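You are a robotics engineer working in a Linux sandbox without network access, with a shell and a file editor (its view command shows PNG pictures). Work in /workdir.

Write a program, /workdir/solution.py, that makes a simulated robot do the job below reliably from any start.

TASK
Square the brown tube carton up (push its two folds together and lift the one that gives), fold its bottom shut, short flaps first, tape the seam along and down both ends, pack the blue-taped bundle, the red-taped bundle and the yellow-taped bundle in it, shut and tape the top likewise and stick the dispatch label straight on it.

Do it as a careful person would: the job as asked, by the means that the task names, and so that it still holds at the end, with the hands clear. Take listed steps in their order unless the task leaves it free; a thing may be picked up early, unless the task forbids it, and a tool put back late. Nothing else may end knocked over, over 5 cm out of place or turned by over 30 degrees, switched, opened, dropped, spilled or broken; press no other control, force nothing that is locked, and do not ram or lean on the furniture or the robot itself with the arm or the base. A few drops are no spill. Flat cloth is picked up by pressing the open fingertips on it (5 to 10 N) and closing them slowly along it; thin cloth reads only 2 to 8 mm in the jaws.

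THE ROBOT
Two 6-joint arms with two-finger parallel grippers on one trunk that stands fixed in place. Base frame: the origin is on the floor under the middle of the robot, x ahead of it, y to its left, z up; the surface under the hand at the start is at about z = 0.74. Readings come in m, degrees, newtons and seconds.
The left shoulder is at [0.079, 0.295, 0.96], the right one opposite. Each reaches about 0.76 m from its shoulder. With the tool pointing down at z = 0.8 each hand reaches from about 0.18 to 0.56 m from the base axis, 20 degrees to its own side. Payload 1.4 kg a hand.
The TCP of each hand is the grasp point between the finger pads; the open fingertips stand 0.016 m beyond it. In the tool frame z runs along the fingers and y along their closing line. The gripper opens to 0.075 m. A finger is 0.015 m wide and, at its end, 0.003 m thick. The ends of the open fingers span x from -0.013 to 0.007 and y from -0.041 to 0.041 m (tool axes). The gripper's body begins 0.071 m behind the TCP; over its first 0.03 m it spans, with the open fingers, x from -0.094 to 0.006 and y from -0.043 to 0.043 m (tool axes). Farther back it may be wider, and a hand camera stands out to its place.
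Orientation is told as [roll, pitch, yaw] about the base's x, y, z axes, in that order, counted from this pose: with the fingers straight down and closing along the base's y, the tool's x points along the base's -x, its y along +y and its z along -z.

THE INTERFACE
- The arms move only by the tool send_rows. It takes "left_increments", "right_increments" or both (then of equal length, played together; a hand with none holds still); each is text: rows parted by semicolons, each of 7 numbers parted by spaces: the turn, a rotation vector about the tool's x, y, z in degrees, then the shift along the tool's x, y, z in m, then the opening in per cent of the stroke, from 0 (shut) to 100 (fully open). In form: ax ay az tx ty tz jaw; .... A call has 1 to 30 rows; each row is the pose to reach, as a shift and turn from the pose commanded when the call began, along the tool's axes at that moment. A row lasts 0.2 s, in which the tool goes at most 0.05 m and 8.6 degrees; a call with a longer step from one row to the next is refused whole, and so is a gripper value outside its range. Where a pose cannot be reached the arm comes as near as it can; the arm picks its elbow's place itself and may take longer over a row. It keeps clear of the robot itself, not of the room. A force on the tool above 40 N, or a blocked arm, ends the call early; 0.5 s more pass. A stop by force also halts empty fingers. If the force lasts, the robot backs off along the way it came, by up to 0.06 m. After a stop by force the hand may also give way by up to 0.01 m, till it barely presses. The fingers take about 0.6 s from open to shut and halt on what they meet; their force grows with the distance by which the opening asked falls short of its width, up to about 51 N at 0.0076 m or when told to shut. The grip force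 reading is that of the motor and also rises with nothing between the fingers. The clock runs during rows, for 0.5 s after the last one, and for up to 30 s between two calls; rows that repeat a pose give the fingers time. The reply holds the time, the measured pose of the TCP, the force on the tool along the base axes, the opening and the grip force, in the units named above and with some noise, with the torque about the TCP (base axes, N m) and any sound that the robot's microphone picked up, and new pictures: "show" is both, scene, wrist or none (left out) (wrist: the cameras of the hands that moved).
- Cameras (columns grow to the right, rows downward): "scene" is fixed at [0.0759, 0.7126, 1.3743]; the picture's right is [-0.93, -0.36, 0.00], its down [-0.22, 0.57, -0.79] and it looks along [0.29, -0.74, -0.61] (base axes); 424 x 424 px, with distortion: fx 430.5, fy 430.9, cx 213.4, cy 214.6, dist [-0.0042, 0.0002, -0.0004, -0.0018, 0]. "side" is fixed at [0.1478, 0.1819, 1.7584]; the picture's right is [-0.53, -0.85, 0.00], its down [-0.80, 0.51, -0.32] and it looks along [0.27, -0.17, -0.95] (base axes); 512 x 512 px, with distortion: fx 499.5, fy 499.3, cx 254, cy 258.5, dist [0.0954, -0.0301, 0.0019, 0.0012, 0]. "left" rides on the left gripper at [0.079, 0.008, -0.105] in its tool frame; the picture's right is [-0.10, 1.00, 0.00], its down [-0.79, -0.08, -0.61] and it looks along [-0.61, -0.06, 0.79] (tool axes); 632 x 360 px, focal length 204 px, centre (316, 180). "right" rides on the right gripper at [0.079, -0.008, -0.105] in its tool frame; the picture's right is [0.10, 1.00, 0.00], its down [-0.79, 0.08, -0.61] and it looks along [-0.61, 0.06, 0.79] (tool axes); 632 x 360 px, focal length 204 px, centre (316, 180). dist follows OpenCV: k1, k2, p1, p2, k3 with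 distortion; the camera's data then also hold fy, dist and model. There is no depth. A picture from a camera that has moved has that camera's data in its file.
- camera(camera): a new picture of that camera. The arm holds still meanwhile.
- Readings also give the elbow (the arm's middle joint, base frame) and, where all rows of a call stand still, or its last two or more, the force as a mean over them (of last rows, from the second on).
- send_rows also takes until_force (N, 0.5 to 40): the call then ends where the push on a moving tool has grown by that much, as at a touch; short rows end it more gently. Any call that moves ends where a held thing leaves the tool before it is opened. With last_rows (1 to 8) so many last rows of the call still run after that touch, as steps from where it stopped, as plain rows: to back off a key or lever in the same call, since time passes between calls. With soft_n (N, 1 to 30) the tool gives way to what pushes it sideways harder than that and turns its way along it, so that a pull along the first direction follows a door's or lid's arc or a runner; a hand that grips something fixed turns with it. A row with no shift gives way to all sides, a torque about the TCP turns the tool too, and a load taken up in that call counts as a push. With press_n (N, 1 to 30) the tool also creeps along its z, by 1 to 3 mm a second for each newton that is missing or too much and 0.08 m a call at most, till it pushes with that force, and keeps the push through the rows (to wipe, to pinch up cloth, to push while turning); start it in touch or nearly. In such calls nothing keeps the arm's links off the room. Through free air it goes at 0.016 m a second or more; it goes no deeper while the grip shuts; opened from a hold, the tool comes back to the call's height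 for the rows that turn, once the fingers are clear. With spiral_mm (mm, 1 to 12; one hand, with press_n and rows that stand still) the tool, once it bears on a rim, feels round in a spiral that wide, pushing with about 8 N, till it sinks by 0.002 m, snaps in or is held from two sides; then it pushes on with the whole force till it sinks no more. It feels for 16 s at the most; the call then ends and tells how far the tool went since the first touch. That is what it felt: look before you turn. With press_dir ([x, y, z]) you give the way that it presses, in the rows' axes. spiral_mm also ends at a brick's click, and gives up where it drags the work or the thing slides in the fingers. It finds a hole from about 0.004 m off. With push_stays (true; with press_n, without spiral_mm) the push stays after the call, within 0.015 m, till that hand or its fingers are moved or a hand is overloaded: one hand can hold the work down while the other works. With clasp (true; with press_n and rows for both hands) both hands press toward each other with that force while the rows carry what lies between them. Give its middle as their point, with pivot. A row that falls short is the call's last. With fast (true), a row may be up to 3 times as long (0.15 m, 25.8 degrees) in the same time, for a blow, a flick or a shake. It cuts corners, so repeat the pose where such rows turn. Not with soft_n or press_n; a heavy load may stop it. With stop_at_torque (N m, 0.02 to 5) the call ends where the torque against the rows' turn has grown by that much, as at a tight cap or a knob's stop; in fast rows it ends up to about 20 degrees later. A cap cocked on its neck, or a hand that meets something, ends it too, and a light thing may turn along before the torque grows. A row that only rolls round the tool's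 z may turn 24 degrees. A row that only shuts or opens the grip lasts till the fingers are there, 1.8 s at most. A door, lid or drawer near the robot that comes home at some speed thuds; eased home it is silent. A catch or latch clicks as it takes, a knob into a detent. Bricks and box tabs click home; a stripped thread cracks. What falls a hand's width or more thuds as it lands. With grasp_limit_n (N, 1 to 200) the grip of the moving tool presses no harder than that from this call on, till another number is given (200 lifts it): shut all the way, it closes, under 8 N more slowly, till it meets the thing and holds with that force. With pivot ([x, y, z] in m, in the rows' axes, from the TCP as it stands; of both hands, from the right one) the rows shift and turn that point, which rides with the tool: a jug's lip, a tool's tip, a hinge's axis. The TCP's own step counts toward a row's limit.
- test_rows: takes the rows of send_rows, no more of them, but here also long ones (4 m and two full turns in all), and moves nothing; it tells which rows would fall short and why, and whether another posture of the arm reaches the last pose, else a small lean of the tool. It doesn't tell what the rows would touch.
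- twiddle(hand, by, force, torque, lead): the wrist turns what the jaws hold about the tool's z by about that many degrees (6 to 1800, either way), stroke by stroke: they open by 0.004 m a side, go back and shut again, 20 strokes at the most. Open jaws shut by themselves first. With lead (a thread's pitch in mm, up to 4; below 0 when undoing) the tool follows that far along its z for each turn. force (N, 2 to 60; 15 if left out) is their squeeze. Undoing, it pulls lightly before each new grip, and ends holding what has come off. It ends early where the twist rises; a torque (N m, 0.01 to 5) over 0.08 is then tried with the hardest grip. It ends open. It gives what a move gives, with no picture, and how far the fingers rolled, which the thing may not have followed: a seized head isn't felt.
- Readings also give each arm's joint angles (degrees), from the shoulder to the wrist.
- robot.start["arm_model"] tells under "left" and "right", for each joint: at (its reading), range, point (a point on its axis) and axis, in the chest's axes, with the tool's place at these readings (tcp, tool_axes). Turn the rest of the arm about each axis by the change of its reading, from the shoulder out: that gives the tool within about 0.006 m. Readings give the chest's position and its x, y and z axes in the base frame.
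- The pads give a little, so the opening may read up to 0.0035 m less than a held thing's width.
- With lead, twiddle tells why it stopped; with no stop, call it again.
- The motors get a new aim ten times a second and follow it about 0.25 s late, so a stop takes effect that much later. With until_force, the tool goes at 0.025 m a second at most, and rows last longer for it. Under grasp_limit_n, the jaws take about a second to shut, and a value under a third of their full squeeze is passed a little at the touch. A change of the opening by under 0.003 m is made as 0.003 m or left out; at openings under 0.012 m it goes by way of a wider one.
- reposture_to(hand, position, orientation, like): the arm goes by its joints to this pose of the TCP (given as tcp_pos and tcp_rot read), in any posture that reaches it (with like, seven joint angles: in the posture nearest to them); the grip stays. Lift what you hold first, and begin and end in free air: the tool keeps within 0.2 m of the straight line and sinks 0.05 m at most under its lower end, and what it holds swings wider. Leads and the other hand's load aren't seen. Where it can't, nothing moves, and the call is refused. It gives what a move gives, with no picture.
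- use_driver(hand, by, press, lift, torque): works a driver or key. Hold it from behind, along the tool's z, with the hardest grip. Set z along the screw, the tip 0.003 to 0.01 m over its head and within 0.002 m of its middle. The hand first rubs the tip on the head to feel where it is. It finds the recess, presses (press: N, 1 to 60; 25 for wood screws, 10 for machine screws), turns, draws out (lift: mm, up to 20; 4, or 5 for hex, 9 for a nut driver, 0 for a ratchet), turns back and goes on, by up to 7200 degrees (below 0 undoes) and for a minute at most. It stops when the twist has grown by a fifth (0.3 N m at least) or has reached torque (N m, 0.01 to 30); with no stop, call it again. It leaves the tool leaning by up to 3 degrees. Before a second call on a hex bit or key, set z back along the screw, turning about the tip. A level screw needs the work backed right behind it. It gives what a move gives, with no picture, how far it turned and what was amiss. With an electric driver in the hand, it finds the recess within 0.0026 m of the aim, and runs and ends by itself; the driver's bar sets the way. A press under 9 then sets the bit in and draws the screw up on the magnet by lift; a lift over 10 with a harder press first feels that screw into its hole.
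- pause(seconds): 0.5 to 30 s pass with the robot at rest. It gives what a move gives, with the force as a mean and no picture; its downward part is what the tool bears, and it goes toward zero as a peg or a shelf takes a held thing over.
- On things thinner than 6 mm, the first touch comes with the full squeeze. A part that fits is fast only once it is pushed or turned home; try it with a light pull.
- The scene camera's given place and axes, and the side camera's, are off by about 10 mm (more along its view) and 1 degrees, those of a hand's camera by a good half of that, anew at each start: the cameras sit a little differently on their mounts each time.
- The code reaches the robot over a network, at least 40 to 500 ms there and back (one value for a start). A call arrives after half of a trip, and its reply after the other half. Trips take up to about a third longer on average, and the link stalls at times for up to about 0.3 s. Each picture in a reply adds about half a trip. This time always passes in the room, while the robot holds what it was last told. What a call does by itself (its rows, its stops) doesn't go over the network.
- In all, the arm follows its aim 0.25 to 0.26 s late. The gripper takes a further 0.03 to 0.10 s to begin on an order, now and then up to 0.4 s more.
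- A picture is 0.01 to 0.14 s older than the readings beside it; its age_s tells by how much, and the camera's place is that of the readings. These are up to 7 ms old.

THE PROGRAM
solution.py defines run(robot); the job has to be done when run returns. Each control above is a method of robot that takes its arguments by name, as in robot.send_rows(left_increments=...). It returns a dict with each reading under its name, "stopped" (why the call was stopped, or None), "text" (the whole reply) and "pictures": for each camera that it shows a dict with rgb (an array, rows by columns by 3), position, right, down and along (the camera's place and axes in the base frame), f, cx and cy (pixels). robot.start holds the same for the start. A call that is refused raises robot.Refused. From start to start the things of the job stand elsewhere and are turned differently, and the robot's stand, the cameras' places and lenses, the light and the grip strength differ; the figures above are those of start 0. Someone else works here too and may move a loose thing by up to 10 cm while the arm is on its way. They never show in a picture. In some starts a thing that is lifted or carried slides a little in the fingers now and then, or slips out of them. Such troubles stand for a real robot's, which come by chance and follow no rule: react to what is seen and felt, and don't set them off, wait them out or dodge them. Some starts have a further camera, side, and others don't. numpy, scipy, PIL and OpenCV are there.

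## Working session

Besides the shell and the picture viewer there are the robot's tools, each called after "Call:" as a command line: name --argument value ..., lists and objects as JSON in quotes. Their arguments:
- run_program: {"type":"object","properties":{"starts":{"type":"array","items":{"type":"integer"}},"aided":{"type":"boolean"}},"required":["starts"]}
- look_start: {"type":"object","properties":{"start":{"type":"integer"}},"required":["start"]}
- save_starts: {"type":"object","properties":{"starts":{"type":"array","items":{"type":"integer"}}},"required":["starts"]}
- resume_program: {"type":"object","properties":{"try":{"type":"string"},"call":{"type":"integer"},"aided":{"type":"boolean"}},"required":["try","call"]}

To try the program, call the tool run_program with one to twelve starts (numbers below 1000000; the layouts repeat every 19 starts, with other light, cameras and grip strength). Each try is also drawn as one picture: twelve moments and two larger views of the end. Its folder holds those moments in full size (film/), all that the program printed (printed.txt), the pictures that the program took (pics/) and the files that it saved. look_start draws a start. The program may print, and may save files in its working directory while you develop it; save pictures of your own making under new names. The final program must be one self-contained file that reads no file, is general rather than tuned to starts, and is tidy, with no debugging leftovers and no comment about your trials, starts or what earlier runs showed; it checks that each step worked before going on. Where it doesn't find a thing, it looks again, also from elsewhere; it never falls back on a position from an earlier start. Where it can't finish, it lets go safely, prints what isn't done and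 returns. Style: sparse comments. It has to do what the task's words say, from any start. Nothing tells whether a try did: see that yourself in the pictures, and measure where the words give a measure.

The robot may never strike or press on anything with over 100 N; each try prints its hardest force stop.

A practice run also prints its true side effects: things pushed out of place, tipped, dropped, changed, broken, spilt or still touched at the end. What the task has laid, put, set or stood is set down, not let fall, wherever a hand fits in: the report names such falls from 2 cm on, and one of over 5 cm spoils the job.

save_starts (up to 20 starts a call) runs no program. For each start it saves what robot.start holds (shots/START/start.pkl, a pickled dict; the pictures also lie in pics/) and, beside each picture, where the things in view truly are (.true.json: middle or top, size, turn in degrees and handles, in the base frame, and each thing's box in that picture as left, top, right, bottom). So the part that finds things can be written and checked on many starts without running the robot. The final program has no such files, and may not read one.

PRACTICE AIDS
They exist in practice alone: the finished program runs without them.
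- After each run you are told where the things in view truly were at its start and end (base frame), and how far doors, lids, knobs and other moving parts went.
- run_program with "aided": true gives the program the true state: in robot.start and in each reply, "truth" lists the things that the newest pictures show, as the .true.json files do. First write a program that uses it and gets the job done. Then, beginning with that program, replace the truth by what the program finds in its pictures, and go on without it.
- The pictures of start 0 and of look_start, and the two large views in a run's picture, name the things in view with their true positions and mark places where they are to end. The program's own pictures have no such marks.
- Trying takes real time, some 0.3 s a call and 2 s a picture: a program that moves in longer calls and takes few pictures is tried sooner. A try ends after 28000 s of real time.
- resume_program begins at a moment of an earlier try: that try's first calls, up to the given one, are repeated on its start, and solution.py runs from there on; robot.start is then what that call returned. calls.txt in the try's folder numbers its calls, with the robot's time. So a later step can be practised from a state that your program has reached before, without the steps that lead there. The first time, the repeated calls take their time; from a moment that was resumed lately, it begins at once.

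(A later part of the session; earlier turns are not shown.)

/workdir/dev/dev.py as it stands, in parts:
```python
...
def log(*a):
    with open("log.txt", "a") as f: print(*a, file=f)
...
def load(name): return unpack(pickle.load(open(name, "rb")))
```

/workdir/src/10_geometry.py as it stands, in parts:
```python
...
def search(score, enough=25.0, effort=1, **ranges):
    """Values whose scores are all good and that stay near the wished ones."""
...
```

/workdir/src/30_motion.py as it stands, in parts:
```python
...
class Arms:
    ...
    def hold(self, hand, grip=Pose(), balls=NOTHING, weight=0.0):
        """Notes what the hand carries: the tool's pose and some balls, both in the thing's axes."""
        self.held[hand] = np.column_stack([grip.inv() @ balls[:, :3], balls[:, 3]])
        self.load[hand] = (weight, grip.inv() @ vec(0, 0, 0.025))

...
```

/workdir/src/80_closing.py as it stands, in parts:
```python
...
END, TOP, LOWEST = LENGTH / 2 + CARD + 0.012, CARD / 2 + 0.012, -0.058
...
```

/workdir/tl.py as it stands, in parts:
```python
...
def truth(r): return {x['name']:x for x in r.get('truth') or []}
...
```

View /workdir/v/m.png

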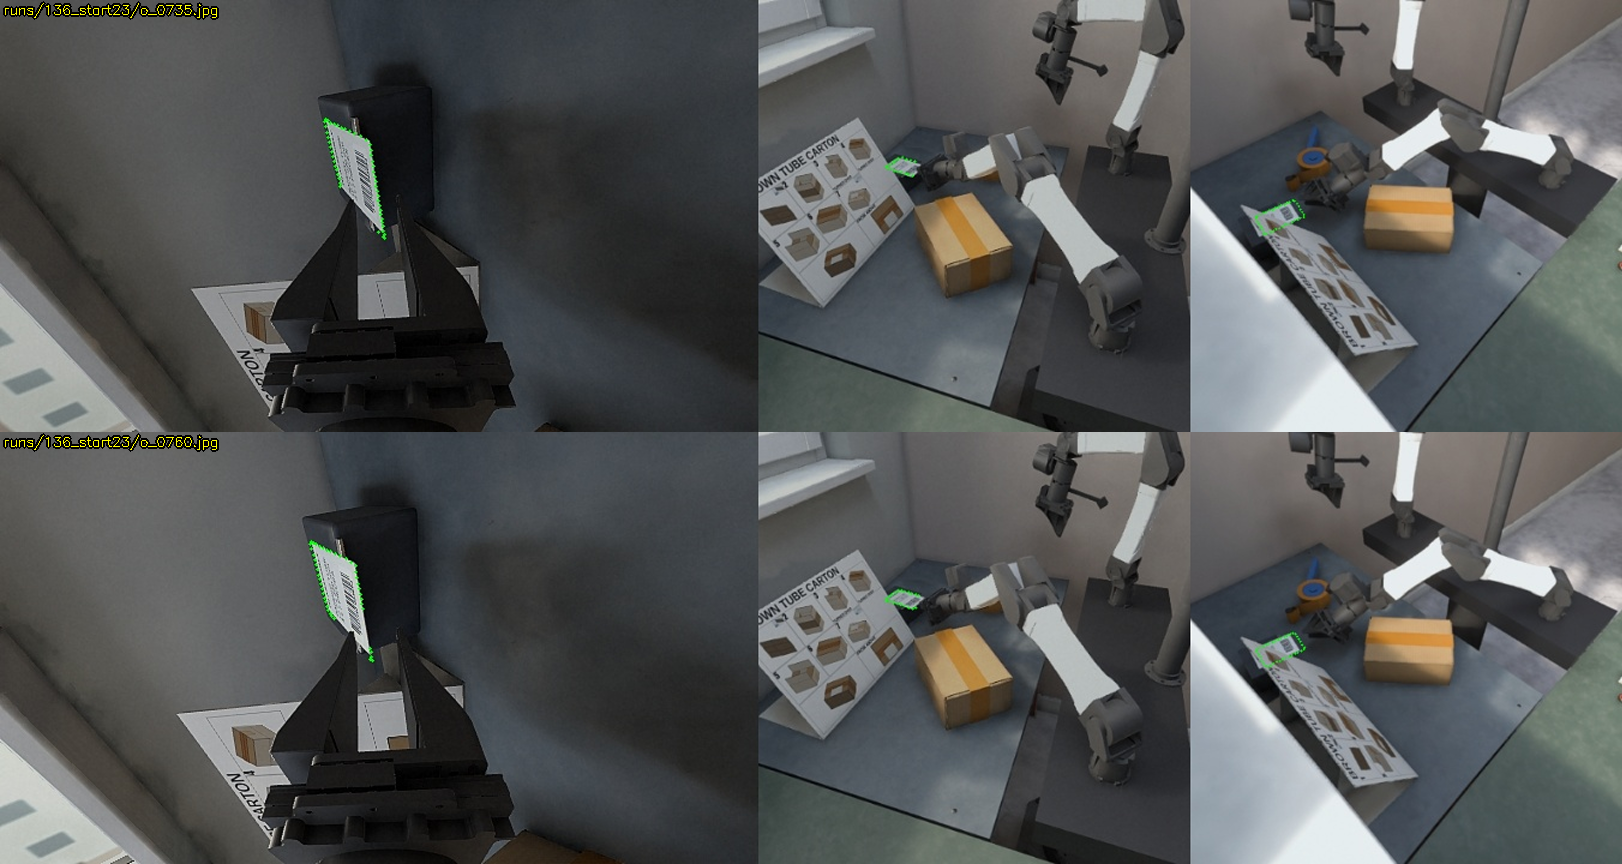

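```bash
cd /workdir && cat tq.py | head -30; ./rg 136_start24 286 362 130 'plan\|^ *[0-9]* [LR]\[' | cut -c1-125
```

```text
"""tq.py BATCH FROM TO [starts]: true and estimated roller places at some steps of each taping"""
import sys,re,glob
a,b=map(int,sys.argv[2:4])
for d in sorted(glob.glob('runs/%s*_start*'%sys.argv[1])):
    if sys.argv[4:] and d.split('start')[1] not in sys.argv[4:]: continue
    out=None; snd=''
    for l in open(d+'/log.txt'):
        if 'LAY_TAPE' in l or ' END ' in l:
            if out and len(out)>1: print(out[0],' '.join(out[1+a:1+b]))
            out=[d.split('start')[1]+'@'+l.split()[0]]
        h=re.search(r'heard:(.*)',l)
        if h: snd=''.join(w[0] for w in re.findall(r'\w+',h[1]) if w in('rip','snap'))
        m=re.search(r'true \[(.*?)\] h(\S+) .*est \[(.*?)\] h(\S+) \| f\[(.*?)\]',l)
        if m and out:
            t,e=[list(map(int,m[k].split())) for k in (1,3)]; f=list(map(float,m[5].split()))
            out.append('(%d,%d,%d h%s|%+d,%+d|%.0f,%.0f%s)'%(*t,m[2],e[0]-t[0],e[2]-t[2],f[0],f[2],snd)); snd=''
 288 check tape gun True (0.454 -0.478 42.0) true(0.457 -0.474 0.769 42.0)
 293 grip tape gun [-0.2 0.7 -6.9 -0.2 -1.9 0.4] share 0.96 n 217 est [0.454 -0.479 0.8] true(0.457 -0.474 0.795 42.0) tilt 0
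 293 LAY_TAPE t=764
 301 inspect True C(0.458 -0.058 157.6) c90 f[87 51 86 47] share [0.67] n 322 true(0.427 -0.131 0.871 -22.0)
 302 grip tape gun [0.3 0.8 1.6 0.5 -2.1 0.3] share 0.62 n 131 est [0.635 -0.127 1.075] true(0.629 -0.115 1.075 -13.0) tilt 9
 303 sight_gun -0.006171143708838115 
 311 true [-141 -2 -53] h76 n[0 -1] | est [-153 4 -54] h74 | f[-0. -0.1 -1.1] 
 312 true [-137 2 -50] h74 n[1 -1] | est [-146 6 -51] h73 | f[1.7 -0.4 -0.9] 
 313 true [-136 2 -53] h76 n[0 0] | est [-130 6 -55] h76 | f[4.6 -1.8 -2.6] car(417 -127 871 -22)
 <314 heard: rip
 314 true [-138 3 -35] h76 n[0 0] | est [-128 7 -36] h76 | f[5.2 -0.1 -0.3] 
 315 true [-138 3 -20] h77 n[0 1] | est [-122 9 -21] h78 | f[4.9 -0.7 0.2] car(409 -125 871 -22)
 316 true [-135 1 -9] h75 n[1 0] | est [-139 6 -10] h74 | f[1.6 -0. -0.] 
 318 true [-133 0 14] h75 n[0 0] | est [-136 7 14] h75 | f[0.5 0.1 0.2] 
 319 true [-127 -1 23] h74 n[0 0] | est [-130 6 23] h74 | f[0.4 0.1 -0.3] 
 320 true [-112 -1 25] h74 n[0 0] | est [-115 6 24] h73 | f[0.2 -0.6 -0.4] 
 <321 heard: rip
 321 true [-105 2 14] h73 n[0 0] | est [-107 8 12] h74 | f[0.1 0. -1.1] 
 322 true [-102 -1 13] h74 n[0 0] | est [-103 5 9] h74 | f[0.1 -0.2 -8.3] 
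 <323 heard: rip
 323 true [-62 2 13] h73 n[1 1] | est [-63 7 10] h73 | f[0.4 0. -7.3] 
 <324 heard: rip, rip
 324 true [-22 2 13] h70 n[1 1] | est [-21 7 10] h71 | f[0.3 -0. -7.4] 
 329 inspect True C(0.444 -0.054 157.6) c89 f[90 90 90 90] share [0.77, 0.91] n 389 true(0.409 -0.125 0.871 -22.0)
 <330 heard: rip, rip
 330 true [24 3 14] h60 n[1 1] | est [24 7 10] h61 | f[-0.4 -0.6 -8.2] 
 <331 heard: rip, rip
 331 true [64 4 13] h48 n[1 0] | est [59 7 11] h48 | f[-0.4 -0.4 -8.2] 
 <332 heard: rip
 332 true [96 5 14] h37 n[2 0] | est [92 6 12] h38 | f[-1.6 -1.7 -9.1] 
 <335 heard: rip
 335 true [111 4 15] h35 n[1 0] | est [105 6 14] h35 | f[0.3 0.2 -7.1] 
 336 true [119 4 15] h35 n[0 -1] | est [112 5 15] h35 | f[-0.2 0.3 -1.2] 
 337 true [144 5 14] h32 n[0 0] | est [135 6 16] h32 | f[-0.8 -0.3 -0.3] 
 338 true [155 3 4] h30 n[0 -1] | est [147 3 6] h31 | f[-0.6 0.2 -0.1] 
 339 true [154 6 -13] h30 n[0 -1] | est [145 6 -10] h30 | f[-0.4 0.2 -0.1] 
 340 true [139 10 -7] h29 n[1 -1] | est [131 10 -5] h29 | f[-2.6 -1.3 -2.] 
 <341 heard: rip
 341 true [134 12 -12] h28 n[3 0] | est [123 14 -8] h28 | f[-6.6 -1.6 -1.8] 
 <342 heard: rip
 342 true [134 5 -21] h28 n[3 0] | est [123 6 -17] h28 | f[-4.3 0.3 -0.2] 
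 <343 heard: rip
 343 true [134 4 -54] h28 n[3 0] | est [124 4 -51] h28 | f[-5. 0. -0.8] 
 344 true [133 2 -52] h42 n[2 -1] | est [123 4 -49] h42 | f[-5.1 -1.2 -2.2] 
 <345 heard: snap
 345 true [135 1 -51] h50 n[2 -1] | est [123 3 -49] h50 | f[-3.7 0.4 -0.3] 
 346 true [146 1 -53] h52 n[0 -1] | est [137 3 -51] h52 | f[-0.9 -1.3 -1.9] 
 347 true [181 4 -47] h57 n[0 -1] | est [171 6 -44] h57 | f[1.1 2.5 1.6] 
 359 check tape gun True (0.451 -0.479 41.7) true(0.455 -0.473 0.769 42.0)
 362 inspect True C(0.442 -0.054 157.3) c89 f[90 90 90 89] share [0.73] n 387 true(0.409 -0.125 0.871 -22.0)
 362 taped False 
 362 TROUBLE in lay_tape: the tape does not run along the seam and down both ends
 362 FREE_HANDS t=923
```

```bash
cd /workdir && python3 tq.py 136 1 5 | cut -c1-200; echo; python3 tq.py 136 16 29 | sed 's/ h[0-9]*|/|/g' | cut -c1-330
```

```text
22@324 (-137,-2,-48 h74|-3,-3|2,-0) (-137,-3,-48 h74|+3,-5|5,-1) (-135,-1,-32 h75|+2,-4|6,-0r) (-137,0,-11 h74|+4,-4|6,-0r)
23@342 (-137,-1,-43 h73|+2,-10|1,-1) (-138,-1,-45 h73|+8,-11|5,-2r) (-135,-2,-31 h76|+17,-9|5,1r) (-136,-2,-12 h76|+17,-9|5,0r)
23@647 (-138,2,-40 h74|+4,-9|1,-1) (-137,2,-42 h74|+9,-10|5,-2rr) (-136,2,-26 h74|+8,-9|6,0r) (-137,2,-7 h74|+9,-11|6,1r)
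24@293 (-137,2,-50 h74|-9,-1|2,-1) (-136,2,-53 h76|+6,-2|5,-3) (-138,3,-35 h76|+10,-1|5,-0r) (-138,3,-20 h77|+16,-1|5,0)
24@381 (-138,2,-49 h74|-6,-2|2,-1) (-137,4,-59 h78|+20,-3|4,-2r) (-138,5,-39 h78|+21,-1|5,0) (-137,5,-21 h78|+20,-2|5,0r)
24@691 (-136,16,-57 h75|-4,-2|2,0) (-135,17,-57 h75|+3,-3|6,-1) (-135,17,-50 h75|+5,-3|6,1) (-135,10,-43 h75|-2,-1|2,0)
24@790 (-135,-7,-44 h75|-8,+0|1,-1) (-136,-8,-45 h74|+0,-2|6,-2r) (-136,-5,-32 h74|+0,-1|6,0r) (-135,-5,-14 h74|-1,-1|6,0r)
27@343 (-136,5,-46 h74|-2,-8|1,-0) (-136,4,-47 h75|+2,-9|5,-1r) (-137,7,-25 h74|+3,-8|6,0r) (-138,7,-7 h74|+4,-8|6,-0r)
29@313 (-138,4,-55 h75|+3,+1|0,-3) (-137,5,-56 h75|+7,+0|5,-3) (-137,7,-35 h74|+8,+0|5,-0r) (-137,6,-15 h74|+9,+0|5,-1r)
29@625 (-136,-6,-46 h75|+1,+0|0,-4r) (-138,-7,-50 h74|+9,-1|5,-2) (-136,-3,-34 h74|+7,+0|6,2r) (-135,-3,-17 h74|+6,+0|6,1r)
29@714 (-135,-5,-47 h75|-2,+1|1,-3) (-136,-4,-50 h74|+5,-1|6,-3r) (-136,-3,-34 h74|+6,+0|6,2r) (-137,-1,-16 h74|+8,+1|6,0r)
32@278 (-138,2,-51 h75|+8,-6|1,-1) (-137,2,-53 h75|+10,-7|4,-2) (-138,2,-31 h75|+12,-7|5,0r) (-138,2,-13 h75|+12,-6|5,-0r)
32@568 (-135,-4,-47 h76|+4,-4|1,-2) (-136,-3,-48 h75|+9,-6|5,-3r) (-138,-3,-30 h74|+11,-5|6,0r) (-138,-3,-12 h74|+12,-6|6,0r)
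33@488 (-136,6,-45 h74|-7,-7|2,-0) (-138,6,-45 h73|-1,-9|5,-3) (-135,7,-34 h78|+19,-7|5,1rr) (-138,6,-16 h77|+21,-6|5,0r)
33@828 (-135,-10,-37 h74|-11,-6|2,-2) (-137,-10,-40 h73|-4,-8|6,-2) (-136,-5,-23 h73|-4,-8|6,-0r) (-137,-5,-6 h73|-3,-8|6,-0r)
34@351 (-138,6,-54 h75|+3,-1|1,-1) (-138,9,-53 h74|+9,-3|5,-1) (-137,2,-39 h76|+16,-1|5,0r) (-136,3,-22 h77|+15,-1|5,0)
34@438 (-137,-4,-48 h73|-9,-2|2,-1) (-137,-5,-47 h73|-2,-4|5,-3r) (-138,-4,-41 h77|+21,-1|5,0) (-137,-5,-23 h77|+20,-1|5,-0r)
34@716 (-137,6,-47 h75|+2,-1|1,-1) (-135,6,-48 h75|+7,-3|5,-2r) (-136,7,-33 h74|+8,-1|6,0r) (-136,7,-17 h74|+8,-1|6,1r)
34@803 (-136,6,-44 h73|-6,-1|2,-1) (-136,5,-46 h73|+1,-3|6,-2r) (-135,7,-32 h73|+1,-2|7,1r) (-138,8,-13 h72|+4,-2|7,1r)

22@324 (105,-3,17|+0,-3|-0,-8r) (114,-4,18|-5,+1|1,-1) (141,-6,18|-7,+2|-0,-0) (149,-3,5|-4,+2|0,0) (151,-2,-10|-7,+1|-0,-0) (134,4,-7|-5,+1|-1,-0) (134,-1,-12|-9,+2|-5,0r) (135,-5,-19|-10,+2|-5,-0r) (135,-5,-49|-9,+1|-5,-0r) (135,-4,-53|-10,+3|-3,0) (135,-5,-51|-10,+2|-3,0s) (143,-5,-56|-7,+2|-0,-1) (176,-4,-46|-5,+3|1,2)
23@342 (105,-7,25|-1,-12|0,-7r) (114,-5,25|-4,-9|0,-1) (138,-5,25|-4,-8|1,1) (149,-4,13|-4,-7|-0,0) (149,-4,-2|-5,-8|-0,-0) (134,2,3|-5,-9|-0,-0) (134,-4,-3|-7,-8|-5,0r) (135,-8,-11|-8,-8|-5,-1r) (135,-8,-45|-7,-6|-5,-0r) (135,-6,-45|-7,-7|-5,-1) (134,-8,-44|-5,-8|-3,1s) (139,-8,-46|-2,-7|-0,-1) (172,-3,-38|-1,-6|1,1)
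23@647 (107,-15,23|-2,-10|0,-7r) (114,-12,24|-3,-9|-0,-1) (140,-12,23|-7,-7|0,0) (150,-12,11|-7,-7|1,1) (151,-13,-5|-5,-7|-1,-1) (135,-6,0|-7,-7|-0,-0) (135,-8,-5|-10,-5|-6,-0r) (135,-13,-17|-10,-5|-6,-0r) (136,-14,-43|-10,-4|-6,-1rsr) (134,-17,-41|-8,-7|-4,1) (137,-16,-41|-11,-6|-4,1srs) (141,-18,-41|-3,-6|1,1) (175,-12,-39|-3,
24@293 (111,4,15|-6,-1|0,-7r) (119,4,15|-7,+0|-0,-1) (144,5,14|-9,+2|-1,-0) (155,3,4|-8,+2|-1,-0) (154,6,-13|-9,+3|-0,-0) (139,10,-7|-8,+2|-3,-2) (134,12,-12|-11,+4|-7,-2r) (134,5,-21|-11,+4|-4,-0r) (134,4,-54|-10,+3|-5,-1r) (133,2,-52|-10,+3|-5,-2) (135,1,-51|-12,+2|-4,-0s) (146,1,-53|-9,+2|-1,-2) (181,4,-47|-10,+3|1,2)
24@381 (113,4,15|-6,-1|-2,-9r) (116,4,15|-7,+1|-0,-1) (138,3,11|-5,+6|2,2) (149,1,-1|-3,+7|-0,-0) (149,2,-15|-3,+6|-1,-0) (135,9,-12|-4,+7|-2,-1) (134,7,-18|-7,+8|-8,-2r) (133,1,-24|-6,+6|-6,-0) (134,1,-58|-6,+8|-6,-1r) (133,2,-57|-7,+7|-6,-1) (136,-2,-58|-10,+8|-6,-2s) (142,-2,-60|-4,+8|-1,-2) (178,1,-51|-5,+8|0,1)
24@691 (-124,-8,7|-5,-3|1,-9) (-124,5,7|+2,-2|3,-8) (-124,12,7|+17,-2|3,-11)
24@790 (110,-2,14|-6,+0|-1,-8r) (119,-5,14|-8,+3|0,-1) (144,-1,13|-10,+4|1,1) (154,-3,0|-10,+4|0,0) (154,-3,-14|-9,+4|-0,-0) (138,4,-8|-10,+3|-0,-0) (137,2,-13|-14,+5|-6,-1r) (137,-1,-23|-13,+4|-7,-1r) (136,-4,-50|-12,+4|-6,-1rsr) (136,-8,-48|-13,+3|-4,-0sr) (147,-9,-48|-12,+3|-0,-1) (181,-4,-45|-10,+2|1,1)
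27@343 (110,2,22|-3,-8|-1,-8r) (116,3,21|-5,-4|-0,-1) (139,4,20|-5,-4|1,1) (150,5,11|-5,-5|1,1) (150,5,-5|-3,-5|-0,0) (136,8,-2|-6,-4|-1,-1) (133,8,-7|-9,-4|-6,-1r) (134,4,-17|-10,-3|-5,-1r) (135,2,-52|-10,-1|-6,-1r) (134,1,-49|-9,-3|-4,-1) (134,1,-46|-8,-5|-4,-2s) (143,2,-49|-5,-4|-1,-2) (178,5,-41|-5,-3|0,-0)
29@313 (100,-5,15|+6,-1|-0,-8r) (107,-4,16|+3,+0|-1,-2) (131,-3,14|+4,+1|-1,-0) (141,-5,0|+3,+3|-0,0) (142,-6,-13|+3,+1|-1,-0) (135,-2,-12|+1,+3|-2,-1) (135,-2,-14|-2,+3|-7,-2r) (135,-5,-24|-2,+1|-7,-2r) (135,-5,-58|-1,+2|-7,-2r) (134,-4,-58|-1,+3|-6,-3) (137,-5,-58|-4,+3|-5,-2s) (139,-6,-59|+1,+3|-1,-1) (169,-3,-50|+3,+4|-0,-1)
29@625 (104,-11,16|+5,-3|0,-7r) (109,-10,15|+2,+1|-1,-3) (133,-7,16|+1,+0|0,1) (142,-8,4|+2,+1|0,1) (144,-9,-12|+0,+2|-1,-0) (134,-7,-10|+1,+1|-3,-1) (131,2,6|-23,-3|-5,-1r) (97,16,15|-25,+0|-3,-2) (87,17,16|-24,-3|-1,-4r) (65,14,16|-24,-3|-4,-8r) (50,9,16|-22,-4|-4,-11r) (45,4,15|-22,-5|-4,-12) (41,-5,15|-20,-7|-3,-14)
29@714 (98,-8,15|+6,-1|1,-6) (103,-6,15|+5,+1|0,-2r) (130,-7,14|+3,+1|-0,-0) (141,-7,3|+4,+0|-1,-1) (144,-8,-14|+2,+2|-2,-2) (135,-6,-12|+2,+1|-2,-1) (135,-5,-14|-2,+1|-10,-2r) (136,-6,-24|-3,+2|-8,-2r) (135,-8,-48|-1,+0|-8,-2rsr) (135,-8,-53|-2,+3|-7,-2) (136,-9,-51|-3,+2|-7,-3s) (137,-9,-52|+2,+3|-0,-0) (169,-8,-50|+3,+4|1,2)
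32@278 (101,-12,21|+3,-8|1,-6r) (109,-10,20|+1,-5|1,0) (133,-11,23|+1,-6|2,2) (145,-11,10|+0,-4|-0,-0) (145,-11,-6|+0,-4|1,1) (134,-6,-4|-1,-4|-1,-0) (132,-9,-7|-3,-4|-8,-2r) (134,-11,-20|-5,-2|-6,-1r) (133,-13,-52|-3,-2|-6,-1r) (134,-11,-51|-4,-2|-5,-1) (135,-12,-49|-4,-3|-4,-0s) (138,-12,-50|+0,-4|1,2) (171,-10,-42|+1,-3|1,2)
32@568 (107,-11,20|-1,-6|0,-7r) (113,-9,21|-3,-5|0,-1) (137,-8,21|-2,-5|-1,-1) (148,-8,8|-3,-4|-0,-0) (149,-8,-6|-4,-5|-1,-0) (133,-4,-3|-3,-5|-2,-1) (136,-4,-7|-10,-1|-7,-1r) (134,-7,-20|-7,-1|-7,-1r) (135,-8,-45|-8,-2|-7,-1rsr) (135,-10,-47|-8,-1|-6,-3) (135,-10,-44|-7,-3|-6,-2s) (145,-13,-45|-4,-3|0,-0) (177,-8,-42|-3,-3|0,0)
33@488 (116,10,19|-11,-5|-0,-8) (128,10,15|-15,-2|-1,-2) (148,11,16|-13,-1|-1,-1) (154,12,11|-13,-1|-4,-6) (155,17,-4|-13,+0|-2,-1) (157,13,-7|-12,-1|-4,-6) (157,19,-20|-12,-1|-1,-1) (142,16,-8|-13,-1|-3,-2) (135,17,-9|-16,+1|-6,-2r) (134,14,-18|-14,-1|-4,-0r) (134,12,-50|-14,-1|-5,-1r) (135,7,-49|-15,-2|-4,-2) (135,7,-49|-15,-2
33@828 (141,-5,-8|-16,-3|-1,-3) (131,-5,11|-16,+0|-0,0) (151,-5,18|-15,-1|0,1) (159,-2,5|-14,-1|0,0) (161,-2,-10|-15,+0|-0,0) (142,3,-8|-16,+1|-1,-0) (136,6,-9|-20,+3|-6,-2r) (136,-1,-21|-20,+2|-7,-2r) (135,-2,-47|-18,+2|-6,-2rsr) (135,-6,-47|-20,+1|-4,-1) (135,-7,-45|-19,-1|-4,-1srs) (155,-8,-45|-16,-1|-0,-1) (188,-4,-45|-16,+0
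34@351 (105,2,18|+0,-4|0,-7r) (111,2,19|-2,+0|-0,-2) (139,3,17|-5,+2|0,1) (148,3,5|-3,+2|1,1) (150,4,-14|-4,+4|-0,0) (135,8,-8|-6,+3|-1,-1) (134,7,-14|-8,+3|-5,0r) (134,1,-22|-8,+3|-5,-0) (135,0,-54|-8,+4|-6,-1r) (135,0,-55|-9,+3|-4,-0) (134,-1,-54|-7,+3|-4,-1s) (139,-1,-56|-3,+3|-0,-1) (175,3,-47|-4,+3|2,3)
34@438 (106,-4,18|+0,-4|-1,-8r) (114,-6,18|-4,+1|0,-1) (140,-2,13|-6,+4|1,1) (149,-3,4|-4,+3|1,1) (149,-3,-11|-4,+2|1,1) (134,3,-7|-5,+2|-1,-0) (134,-1,-14|-9,+3|-5,-0r) (135,-4,-24|-9,+5|-6,-0) (134,-5,-53|-8,+3|-6,-1r) (133,-5,-54|-7,+3|-5,-1) (137,-7,-55|-12,+4|-5,-1s) (145,-7,-56|-8,+3|1,1) (175,-2,-48|-5,+4|1,2)
34@716 (105,0,17|+0,-3|-1,-8r) (111,0,16|-2,+2|0,-1) (137,4,12|-3,+3|0,0) (146,4,1|-3,+3|1,1) (148,1,-15|-2,+3|-1,-0) (134,8,-10|-4,+2|-2,-1) (135,6,-14|-8,+3|-7,-1r) (135,2,-26|-8,+3|-6,-0r) (134,-1,-51|-6,+3|-6,-0rsr) (134,-1,-51|-7,+3|-5,-1) (136,-3,-50|-9,+3|-5,-1s) (141,-6,-50|-4,+4|0,0) (175,3,-50|-3,+4|1,1)
34@803 (105,-1,16|+1,-2|-1,-8r) (112,-1,16|-3,+2|1,-1) (137,2,13|-4,+3|2,2) (148,3,-1|-3,+4|1,1) (148,2,-13|-5,+4|1,1) (135,5,-12|-5,+3|-1,-0) (135,4,-15|-8,+4|-7,-1r) (134,0,-25|-7,+3|-6,-0r) (136,-1,-52|-9,+4|-7,-1rsr) (136,-2,-51|-10,+4|-6,-1) (135,-3,-49|-9,+3|-6,-2s) (143,-3,-51|-5,+4|-0,-1) (176,2,-49|-4,+4|0,1)
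```

```bash
cd /workdir && ./py -c "
import pickle
t=pickle.load(open('runs/136_start34/truth.pkl','rb'))
for k,v in t.items(): print(k, {a:b for a,b in v.items() if a not in('box','n')})
" | cut -c1-260 | head -30; python3 tq.py 136 5 17 34 33 | sed 's/ h[0-9]*|/|/g' | cut -c1-400; ls runs/136_start34/film | tail -5
```

```text
brown tube carton {'name': 'brown tube carton', 'centre': [0.414, -0.109, 0.792], 'size': [0.24, 0.101, 0.004], 'yaw': 149.0, 'tilt': 90, 'foot_top_z': [0.742, 0.843]}
blue-taped bundle {'name': 'blue-taped bundle', 'centre': [0.436, -0.081, 0.765], 'size': [0.038, 0.22, 0.035], 'yaw': -119.0, 'tilt': 0, 'foot_top_z': [0.747, 0.783]}
brown tube carton inside {'name': 'brown tube carton inside', 'top': [0.458, -0.039, 0.748], 'size': [0.228, 0.148], 'yaw': 150.0}
red-taped bundle {'name': 'red-taped bundle', 'centre': [0.485, 0.004, 0.765], 'size': [0.038, 0.22, 0.035], 'yaw': -120.0, 'tilt': 0, 'foot_top_z': [0.747, 0.783]}
yellow-taped bundle {'name': 'yellow-taped bundle', 'centre': [0.459, -0.039, 0.765], 'size': [0.038, 0.22, 0.035], 'yaw': -119.0, 'tilt': 0, 'foot_top_z': [0.747, 0.783]}
dispatch label {'name': 'dispatch label', 'centre': [0.433, -0.071, 0.845], 'size': [0.076, 0.114, 0.0], 'yaw': -119.0, 'tilt': 0, 'foot_top_z': [0.845, 0.845]}
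nylon parts holder {'name': 'nylon parts holder', 'centre': [0.072, 0.542, 0.756], 'size': [0.048, 0.192, 0.033], 'yaw': 180.0, 'tilt': 0, 'foot_top_z': [0.74, 0.773]}
slotted rotor {'name': 'slotted rotor', 'centre': [0.072, 0.614, 0.785], 'size': [0.04, 0.04, 0.076], 'yaw': 0.0, 'tilt': 0, 'foot_top_z': [0.747, 0.823]}
brown tube carton back bottom flap {'name': 'brown tube carton back bottom flap', 'centre': [0.477, -0.024, 0.742], 'handles': [[0.427, -0.03, 0.742]], 'moves': 'turns', 'axis': [-0.84, 0.55, 0.0], 'pivot': [0.499, 0.01, 0.742], 'now': 90.0, 'shut_open': [90.0
blue tape gun {'name': 'blue tape gun', 'centre': [0.491, -0.497, 0.769], 'size': [0.307, 0.125, 0.058], 'yaw': 6.0, 'tilt': 0, 'foot_top_z': [0.74, 0.798], 'handles': [[0.399, -0.524, 0.769]]}
brown tube carton back wall {'name': 'brown tube carton back wall', 'centre': [0.498, 0.031, 0.792], 'moves': 'turns', 'axis': [0.0, 0.0, -1.0], 'pivot': [0.394, 0.091, 0.792], 'now': 90.3, 'shut_open': [90.0, 0.0]}
brown tube carton front bottom flap {'name': 'brown tube carton front bottom flap', 'centre': [0.435, -0.074, 0.742], 'handles': [[0.485, -0.067, 0.742]], 'moves': 'turns', 'axis': [0.86, -0.51, 0.0], 'pivot': [0.414, -0.109, 0.742], 'now': 90.0, 'shut_open': 
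leaflet {'name': 'leaflet', 'centre': [0.81, -0.019, 0.873], 'size': [0.42, 0.193, 0.265], 'yaw': -88.0, 'tilt': 0, 'foot_top_z': [0.74, 1.005]}
brown tube carton left bottom flap {'name': 'brown tube carton left bottom flap', 'centre': [0.528, -0.08, 0.745], 'handles': [[0.513, -0.042, 0.745]], 'moves': 'turns', 'axis': [0.5, 0.87, 0.0], 'pivot': [0.563, -0.1, 0.746], 'now': 89.7, 'shut_open': [90.0, 
brown tube carton back top flap {'name': 'brown tube carton back top flap', 'centre': [0.477, -0.003, 0.843], 'handles': [[0.461, -0.031, 0.843]], 'moves': 'turns', 'axis': [0.86, -0.51, 0.0], 'pivot': [0.498, 0.031, 0.843], 'now': 90.1, 'shut_open': [90.0, 0.
brown tube carton left wall {'name': 'brown tube carton left wall', 'centre': [0.561, -0.101, 0.792], 'moves': 'turns', 'axis': [0.0, 0.0, -1.0], 'pivot': [0.6, -0.032, 0.792], 'now': 89.7, 'shut_open': [90.0, 0.0]}
brown tube carton left top flap {'name': 'brown tube carton left top flap', 'centre': [0.526, -0.081, 0.839], 'handles': [[0.498, -0.064, 0.839]], 'moves': 'turns', 'axis': [-0.51, -0.86, 0.0], 'pivot': [0.561, -0.101, 0.839], 'now': 89.8, 'shut_open': [90.0, 
brown tube carton front top flap {'name': 'brown tube carton front top flap', 'centre': [0.435, -0.074, 0.843], 'handles': [[0.452, -0.047, 0.843]], 'moves': 'turns', 'axis': [-0.86, 0.51, 0.0], 'pivot': [0.414, -0.109, 0.843], 'now': 90.1, 'shut_open': [90.0,
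label feeder {'name': 'label feeder', 'centre': [0.705, -0.334, 0.777], 'size': [0.12, 0.118, 0.075], 'yaw': -97.0, 'tilt': 0, 'foot_top_z': [0.74, 0.815]}
ear defenders {'name': 'ear defenders', 'centre': [0.32, 1.05, 0.891], 'size': [0.126, 0.191, 0.082], 'yaw': -100.0, 'tilt': 0, 'foot_top_z': [0.85, 0.932], 'handles': [[0.408, 1.034, 0.867]]}
ball bearing {'name': 'ball bearing', 'centre': [0.145, 0.55, 0.744], 'size': [0.028, 0.028, 0.008], 'yaw': -180.0, 'tilt': 0, 'foot_top_z': [0.74, 0.748]}
fibre vane {'name': 'fibre vane', 'centre': [0.072, 0.564, 0.755], 'size': [0.01, 0.004, 0.023], 'yaw': 0.0, 'tilt': 0, 'foot_top_z': [0.744, 0.767]}
brown tube carton right wall {'name': 'brown tube carton right wall', 'centre': [0.352, 0.024, 0.792], 'moves': 'turns', 'axis': [0.0, 0.0, -1.0], 'pivot': [0.312, -0.046, 0.792], 'now': 89.7, 'shut_open': [90.0, 0.0]}
brown tube carton right bottom flap {'name': 'brown tube carton right bottom flap', 'centre': [0.387, 0.003, 0.745], 'handles': [[0.401, -0.036, 0.745]], 'moves': 'turns', 'axis': [-0.51, -0.86, 0.0], 'pivot': [0.352, 0.024, 0.746], 'now': 89.7, 'shut_open': [
brown tube carton right top flap {'name': 'brown tube carton right top flap', 'centre': [0.387, 0.003, 0.839], 'handles': [[0.414, -0.014, 0.839]], 'moves': 'turns', 'axis': [0.51, 0.86, 0.0], 'pivot': [0.352, 0.024, 0.839], 'now': 89.8, 'shut_open': [90.0, 0.
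33@488 (-136,3,-1|-2,-7|1,-1) (-129,4,19|-7,-6|0,0) (-123,3,26|-4,-6|0,0) (-109,2,30|-5,-7|-0,-1) (-99,6,16|-5,-6|-0,-1) (-95,6,13|-2,-8|0,-8r) (-52,6,13|-5,-7|0,-7r) (-16,8,13|-3,-7|0,-8r) (33,9,14|-10,-8|-0,-8r) (70,8,13|-11,-5|-2,-10rr) (104,9,14|-11,-5|1,-6rr) (116,10,19|-11,-5|-0,-8)
33@828 (-133,-9,1|-7,-7|1,-1) (-127,-5,19|-9,-6|0,-0) (-120,-5,27|-7,-5|-0,-1) (-107,-10,30|-9,-6|-0,-1) (-97,-2,16|-8,-6|-0,-1) (-91,2,10|-6,-8|-0,-9r) (-54,-2,10|-7,-7|0,-8r) (-16,-4,10|-7,-7|0,-8r) (27,-6,11|-13,-6|-0,-9rr) (67,-6,11|-12,-5|-0,-7rr) (104,-7,11|-13,-4|1,-6rr) (141,-5,-8|-16,-3|-1,-3)
34@351 (-137,1,-7|-2,-2|1,-0) (-129,0,13|-6,-2|0,0) (-126,-1,23|-3,-2|0,-1) (-112,-1,24|-4,-2|0,-0) (-103,0,14|-5,-2|-0,-1) (-100,2,14|-2,-6|0,-8rr) (-61,1,13|-1,-4|0,-8r) (-20,0,13|-3,-4|0,-8rr) (20,0,13|+3,-4|-0,-8rr) (58,1,14|+3,-5|-1,-9r) (92,2,13|+0,-4|-2,-9rr) (105,2,18|+0,-4|0,-7r)
34@438 (-136,-10,-8|-4,-1|1,-1) (-132,-8,14|-6,-2|1,0) (-122,-12,24|-5,-2|0,-0) (-108,-10,24|-7,-1|0,-0) (-103,-6,14|-3,-2|-0,-1) (-100,-8,14|-2,-6|0,-8rr) (-62,-11,13|-1,-4|0,-7r) (-23,-9,14|-1,-5|0,-7r) (19,-6,13|+3,-4|-0,-8rr) (58,-5,14|+1,-5|-1,-9rr) (92,-4,14|+1,-4|-2,-9rr) (106,-4,18|+0,-4|-1,-8r)
34@716 (-136,7,-8|-4,-2|2,-1) (-131,5,11|-6,-1|1,0) (-121,5,21|-7,-1|1,1) (-108,5,22|-7,-1|-0,-1) (-101,9,11|-6,-1|0,-1) (-97,11,11|-3,-5|0,-8) (-61,10,11|-4,-4|1,-7sr) (-22,6,11|-4,-4|0,-7r) (14,-1,11|+4,-4|0,-7rr) (57,-1,10|+1,-2|-1,-9rr) (93,-1,11|+2,-2|-1,-7rr) (105,0,17|+0,-3|-1,-8r)
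34@803 (-138,7,-7|-4,-1|2,-0) (-129,6,12|-10,+0|1,1) (-123,5,22|-8,-1|1,0) (-105,4,23|-9,+0|-0,-1) (-99,10,11|-9,-1|0,-1) (-94,10,11|-6,-4|0,-8r) (-59,9,11|-5,-4|1,-7r) (-19,7,11|-7,-3|0,-8r) (17,0,11|+3,-3|-0,-9r) (57,-3,10|+1,-2|-0,-8rr) (91,-2,12|+2,-3|-1,-8rr) (105,-1,16|+1,-2|-1,-8r)
07_1723s.png
08_1895s.png
09_1991s.png
10_2071s.png
11_2095s.png
```

```bash
cd /workdir && cat > th.py <<'E'
"""th.py BATCH: hold forces, slides and sideways errors of each taping"""
import sys,re,glob
for d in sorted(glob.glob('runs/%s*_start*'%sys.argv[1])):
    out=None; hold=None; k=0
    for l in open(d+'/log.txt'):
        if 'LAY_TAPE' in l or ' END ' in l:
            if out and len(out)>2: print(' '.join(out))
            out=[d.split('start')[1]+'@'+l.split()[0]]; k=0; ys=[]; car=None
        if not out: continue
        m=re.search(r'L\[(.*?)\] f\[(.*?)\] r(\d+) w(\S+)',l)
        if m: hold=(m[2].split(),m[3],m[4])
        m=re.search(r'sight_gun (\S+)',l)
        if m: out.append('sg%+.0f'%(1000*float(m[1])))
        m=re.search(r'inspect (\w+) C\((.*?)\).*true\((.*?)\)',l)
        if m and len(out)==1: out.append('%s(%s)'%('up' if '0.792' in m[3] else 'BU',m[2])); car=[1000*float(x) for x in m[3].split()[:2]]
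        m=re.search(r'true \[(.*?)\] h(\S+) .*est \[(.*?)\] h(\S+) \| f\[(.*?)\]',l)
        if m:
            t=list(map(int,m[1].split()))
            if hold: out.append('H%.0f/%s'%(-float(hold[0][2]),hold[1])); hold=None
            if k in(2,4,10,12,15,17,23,25): out.append('y%d'%t[1])
            k+=1
        h=re.search(r'heard:(.*)',l)
        if h: out.append(''.join(w[0] for w in re.findall(r'\w+',h[1]) if w in('rip','snap')))
        m=re.search(r'car\((\S+) (\S+)',l)
        if m and car and k: 
            p=[float(m[1]),float(m[2])]; dd=((p[0]-car[0])**2+(p[1]-car[1])**2)**.5; car=p
            if dd>3: out.append('>%.0f'%dd)
        if 'TROUBLE' in l and k: out.append('T')
        if 'taped' in l and k: out.append(l.split()[-1]); k=0; print(' '.join(out)); out=None
E
python3 th.py 136 | sed 's/r r/rr/g; s/r r/rr/g' | cut -c1-240
```

```text
22@324 BU(0.461 0.106 167.8) sg-2 H17/16 y-3 rr y0 H14/14 r y1 rr y-2 rrrr H-1/4 rrr y-2 r H20/21 y-4 rr y-5 r y-4 s True
23@342 BU(0.454 -0.089 154.4) sg-3 H14/14 r y-1 r >14 r y-2 H13/12 r y1 rr y-3 rr H-0/8 rrr y-5 r H16/17 y-5 rr y-8 r y-6 s True
23@647 up(0.442 -0.121 141.1) sg-4 H15/15 rr y2 rr y2 H14/13 r y12 rr y2 rr H-1/12 rrr y-13 r H14/14 y-12 rr y-13 rsr y-17 srs True
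24@293 BU(0.458 -0.058 157.6) sg-6 H15/14 y2 >11 r y3 >8 H13/13 r y-1 rrr y2 rr H-0/6 rrr y5 r H18/17 y4 rr y5 r y2 s False
24@381 BU(0.441 -0.052 156.7) sg-5 H15/14 r y4 >23 r y5 r H13/13 r y2 rr y2 r H-1/5 rrr y3 r H17/17 y4 r y1 r y2 s True
24@691 up(0.455 -0.100 148.0) sg-6 H12/10 y17 y10 r srr y-3 H13/13 y-12 y-8 y5 >14 >44 T T s False
24@790 up(0.486 -0.054 148.4) sg+3 H15/15 r y-8 rr y-5 H14/12 r y-1 rr y-4 rrr H-1/10 rrr y-4 r H14/15 y-5 rr y-1 rsr sr y-8 s True
27@343 BU(0.399 -0.063 148.0) sg-7 H17/16 r y4 rr y7 H13/13 r y8 rr y4 rr H-1/3 rrr y6 r H18/20 y3 rr y4 r y1 s True
29@313 BU(0.341 -0.182 118.9) sg+4 H16/17 y5 rr y6 H13/14 r y2 rr y0 rr H-0/10 rrrr y-5 r H16/17 y-4 rr y-5 r y-4 s True
29@625 up(0.341 -0.160 112.7) sg+8 H15/14 r y-7 rr y-3 H13/13 r y0 rr y-7 rr H-0/6 rrrr y-12 r H4/4 y-10 r >24 y16 rr y14 rrr s False
29@714 up(0.350 -0.181 112.9) sg+9 H15/15 r y-4 rr y-1 H14/13 r y-2 rr y-6 rr H-0/10 rrr y-8 H4/4 r y-6 rr y-6 rsr y-8 s True
32@278 BU(0.379 -0.162 140.7) sg+1 H16/15 y2 rr y2 H13/14 r y4 rr y-2 r H-1/8 rrrr y-8 r H17/17 y-10 rr y-11 r y-11 s True
32@568 up(0.380 -0.184 124.2) sg+2 H15/15 r y-3 rr y-3 H13/14 r y3 rr y-4 r H-0/10 rrrr y-12 r H14/14 y-9 rr y-7 rsr y-10 s True
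33@488 BU(0.389 -0.134 145.9) sg-11 H14/14 y6 rr >23 r y6 H12/13 r y6 rr y8 r H-1/9 rrrr y9 H18/17 y10 T T y16 rr y14 r s True
33@828 up(0.389 -0.104 132.1) sg-1 H15/14 y-10 rr y-5 H14/13 r y2 rr y-4 rr H-1/7 rrrr y-7 H14/16 y-5 rr y-1 rsr y-6 srs True
34@351 BU(0.475 -0.051 153.9) sg-5 H14/14 y9 r >11 y3 H12/11 rr y2 rrr y0 rr H-0/11 rrr y2 r H18/17 y2 r y1 r y0 s False
34@438 BU(0.457 -0.042 153.4) sg+1 H14/14 r y-5 >25 r y-5 H12/13 rr y-8 rr y-9 rr H-1/5 rrrr y-4 r H17/18 y-6 r y-4 r y-5 s True
34@716 up(0.448 -0.051 147.9) sg-4 H16/14 r y6 rr y7 H14/12 y11 srr y6 rr H-0/9 rrrr y-1 r H14/15 y0 rr y2 rsr y-1 s False
34@803 up(0.441 -0.046 147.9) sg-3 H14/13 r y5 rr y8 H12/12 r y10 rr y7 r H-1/8 rrrr y-2 r H14/14 y-1 rr y0 rsr y-2 s True
```

```bash
cd /workdir && cat > ty.py <<'E'
"""ty.py BATCH: true/estimated sideways place along each strip"""
import sys,re,glob
for d in sorted(glob.glob('runs/%s*_start*'%sys.argv[1])):
    out=None
    for l in open(d+'/log.txt'):
        if 'LAY_TAPE' in l or ' END ' in l:
            if out and len(out)>2: print(' '.join(out))
            out=[d.split('start')[1]+'@'+l.split()[0]]; k=0; sg=0
        if not out: continue
        m=re.search(r'sight_gun (\S+)',l)
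        if m: sg=1000*float(m[1]); out.append('sg%+.0f'%sg)
        m=re.search(r'true \[(.*?)\] h(\S+) .*est \[(.*?)\] h(\S+) \| f\[(.*?)\]',l)
        if m:
            t,e=[list(map(int,m[k].split())) for k in (1,3)]
            if k in(1,2,3,4,8,9,10,11,12,13,14,15,16,21,22,23,24): out.append(('| ' if k in (8,13,21) else '')+'%d/%.0f'%(t[1],e[1]+sg))
            k+=1
E
python3 ty.py 136 | cut -c1-200; ./rg 136_start24 680 712 170 | grep -v plan | head -40
```

```text
22@324 sg-2 -2/-0 -3/-1 -1/-0 0/1 | -4/-1 1/4 1/4 -1/3 -2/1 | -2/2 -2/1 -2/1 -3/-1 | 4/6 -1/3 -5/-2 -5/-3
23@342 sg-3 -1/-1 -1/-2 -2/2 -2/1 | -6/-1 -2/3 1/6 -2/4 -3/2 | -1/1 0/3 -5/-2 -7/-4 | 2/5 -4/1 -8/-3 -8/-2
23@647 sg-4 2/0 2/-1 2/-1 2/-1 | 0/-2 7/5 12/11 6/6 2/3 | -5/2 -10/-1 -13/-4 -15/-6 | -6/5 -8/3 -13/-1 -14/-2
24@293 sg-6 2/-0 2/-0 3/1 3/3 | -1/-0 2/2 -1/-1 2/1 2/1 | 3/1 4/1 5/-0 4/-0 | 10/4 12/8 5/-0 4/-2
24@381 sg-5 2/-0 4/1 5/2 5/2 | 1/-0 5/2 2/-0 2/-0 2/1 | 2/1 4/2 3/-0 4/-0 | 9/6 7/4 1/-1 1/-2
24@691 sg-6 16/13 17/14 17/15 10/8 | -6/-8 -3/-5 -3/-5 -5/-7 -12/-13 | -14/-15 -9/-8 -8/-7 -8/-7
24@790 sg+3 -7/-3 -8/-3 -5/-1 -5/0 | -7/-1 -1/5 -1/6 -3/4 -4/2 | -5/1 -5/-1 -4/-2 -2/0 | 4/5 2/5 -1/1 -4/-2
27@343 sg-7 5/-2 4/-2 7/1 7/1 | 3/-1 9/3 8/4 7/3 4/1 | 5/0 7/2 6/0 2/-3 | 8/3 8/3 4/-1 2/-2
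29@313 sg+4 4/-1 5/-1 7/2 6/1 | 4/0 6/2 2/0 4/3 0/-1 | -1/1 -2/1 -5/-2 -5/-1 | -2/2 -2/1 -5/-1 -5/-2
29@625 sg+8 -6/-2 -7/-3 -3/1 -3/1 | -8/-1 2/8 0/7 -4/4 -7/2 | -7/-1 -10/-3 -12/-4 -11/-3 | -7/1 2/11 16/24 17/25
29@714 sg+9 -5/-3 -4/-2 -3/-0 -1/1 | -6/-2 1/6 -2/4 -2/4 -6/1 | -4/-0 -7/-1 -8/-1 -8/-1 | -6/1 -5/1 -6/-0 -8/-1
32@278 sg+1 2/1 2/-0 2/-0 2/-0 | 1/-0 5/4 4/4 1/3 -2/2 | -1/1 -2/3 -8/-1 -12/-3 | -6/3 -9/1 -11/-2 -13/-3
32@568 sg+2 -4/-0 -3/-0 -3/1 -3/1 | -5/-1 2/6 3/8 -1/4 -4/3 | -5/1 -9/-2 -12/-5 -11/-3 | -4/3 -4/3 -7/-0 -8/-0
33@488 sg-11 6/-0 6/-1 7/4 6/3 | 2/-1 6/3 6/2 6/1 8/2 | 9/2 8/-0 9/-1 10/-1 | 13/1 19/8 16/5 17/6
33@828 sg-1 -10/-4 -10/-4 -5/1 -5/1 | -10/-3 -2/6 2/9 -2/5 -4/2 | -6/0 -6/-2 -7/-4 -5/-3 | 3/5 6/7 -1/1 -2/0
34@351 sg-5 6/-2 9/-1 2/2 3/2 | -1/-0 0/2 2/2 1/2 0/2 | 0/1 1/1 2/-0 2/-1 | 8/5 7/5 1/-1 0/-2
34@438 sg+1 -4/-1 -5/-4 -4/4 -5/3 | -10/-1 -6/3 -8/1 -11/-2 -9/1 | -6/1 -5/0 -4/0 -4/-2 | 3/4 -1/2 -4/-2 -5/-3
34@716 sg-4 6/0 6/-3 7/-1 7/0 | 5/-1 9/3 11/6 10/4 6/2 | -1/2 -1/-1 -1/-2 0/-3 | 8/4 6/4 2/0 -1/-2
34@803 sg-3 6/-2 5/-3 7/-1 8/-0 | 4/-1 10/5 10/5 9/6 7/4 | 0/4 -3/-1 -2/-2 -1/-1 | 5/4 4/4 0/-0 -1/-2
 680 inspect True C(0.458 -0.102 148.8) c91 f[85 51 89 51] share [0.9] n 537 true(0.411 -0.166 0.792 148.0)
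 680 taped False 
 680 TAPE t=1688
 682 R[404 -150 910.5] f[-0.5 -0.4 1.1] r1 w52.1 
 686 check tape gun True (0.456 -0.479 41.2) true(0.460 -0.473 0.769 42.0)
 687 R[422 -531 757.0] f[0.7 -0. -1.1] r1 w52.1 
 688 R[422 -532 747.2] f[0.2 0.1 -0.5] r1 w52.1 
 689 R[421 -531 744.9] f[-0. -0. 0.1] r2 w21.8 
 690 R[422 -532 772.0] f[-0.9 -0.2 1.1] r5 w21.8 gun(460 -473 795 41)
 691 grip tape gun [2.1 0.1 -5.8 -0.2 -0.5 0.1] share 0.80 n 155 est [0.458 -0.478 0.8] true(0.460 -0.473 0.795 41.0) tilt 0
 691 LAY_TAPE t=1720
 694 L[273 400 984.0] f[-0.2 0.1 1.4] r2 w74.6 gun(613 -187 1004 -27)
 699 inspect True C(0.455 -0.100 148.0) c91 f[85 51 89 50] share [0.63] n 278 true(0.411 -0.166 0.792 148.0)
 700 grip tape gun [-0.1 0.6 -0.9 0.4 -0.8 0.3] share 0.65 n 126 est [0.616 -0.198 1.003] true(0.613 -0.187 1.004 -27.0) tilt 91
 701 sight_gun -0.006328001999363837 
 702 L[404 -67 907.3] f[1.3 -1.2 -1.7] r3 w74.6 
 703 L[395 -60 875.6] f[-0.3 0.4 -4.2] r7 w74.9 bt59 ft59 lt88 rt88
 704 L[392 -58 861.9] f[0.3 -0. -7.4] r8 w55.9 bt75 ft76
 705 L[390 -55 849.0] f[1.2 -0.8 -10.2] r10 w43.4 bt88 ft89 lt90 rt90
 706 L[390 -55 846.7] f[4.1 -3.1 -14.1] r16 w33.6 bt90
 707 L[398 -66 846.3] f[0.4 -0. -11.] r10 w26.6 
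 <708 stopped in row 2 (left hand): the arm was blocked (hand on something outside)
 708 L[413 -84 870.4] f[0. 0. 0.] r2 w26.6 gun(597 -188 970 -51) bt75 ft70
 708 TROUBLE in move: a move was cut short (stopped in row 2 (left hand): the arm 
 710 L[404 -84 862.1] f[2.4 -1. -11.7] r10 w26.9 bt54 ft73
 711 true [-137 22 -61] h77 n[2 3] | est [-142 26 -62] h77 | f[0.3 -2.9 0.8] 
 712 true [-136 16 -57] h75 n[3 2] | est [-140 19 -59] h75 | f[2.1 -2.9 0.2] 
```

```bash
cd /workdir && ls runs/136_start34/o_08*.jpg runs/136_start34/o_07[89]*.jpg runs/136_start34/o_04[0-3]*.jpg | tr '\n' ' '; ls runs/136_start34/pics | sed -n '1,3p;$p'; ./py - <<'E'
import cv2,glob,numpy as np
def crop(run,call,cam):
    f=sorted(glob.glob('runs/%s/pics/*_%s.png'%(run,cam)),key=lambda f:abs(int(f.split('/')[-1].split('_')[0])-call))[0]
    im=cv2.imread(f); im=cv2.resize(im,None,fx=400/im.shape[0],fy=400/im.shape[0]); cv2.putText(im,f[5:],(5,15),0,0.45,(0,255,255)); return im
a=[crop('136_start34',419,'left'),crop('136_start34',784,'left')];b=[crop('136_start34',915,'right'),crop('136_start24',362,'left')]
cv2.imwrite('v/m.png',np.vstack([np.hstack(a),np.hstack(b)]))
E
```

```text
runs/136_start34/o_0416.jpg runs/136_start34/o_0419.jpg runs/136_start34/o_0428.jpg runs/136_start34/o_0433.jpg runs/136_start34/o_0438.jpg runs/136_start34/o_0781.jpg runs/136_start34/o_0784.jpg runs/136_start34/o_0793.jpg runs/136_start34/o_0798.jpg runs/136_start34/o_0803.jpg runs/136_start34/o_0811.jpg runs/136_start34/o_0812.jpg runs/136_start34/o_0835.jpg runs/136_start34/o_0865.jpg runs/136_start34/o_0868.jpg runs/136_start34/o_0874.jpg runs/136_start34/o_0892.jpg 000_left.json
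000_left.png
000_right.json
966_side.png
```

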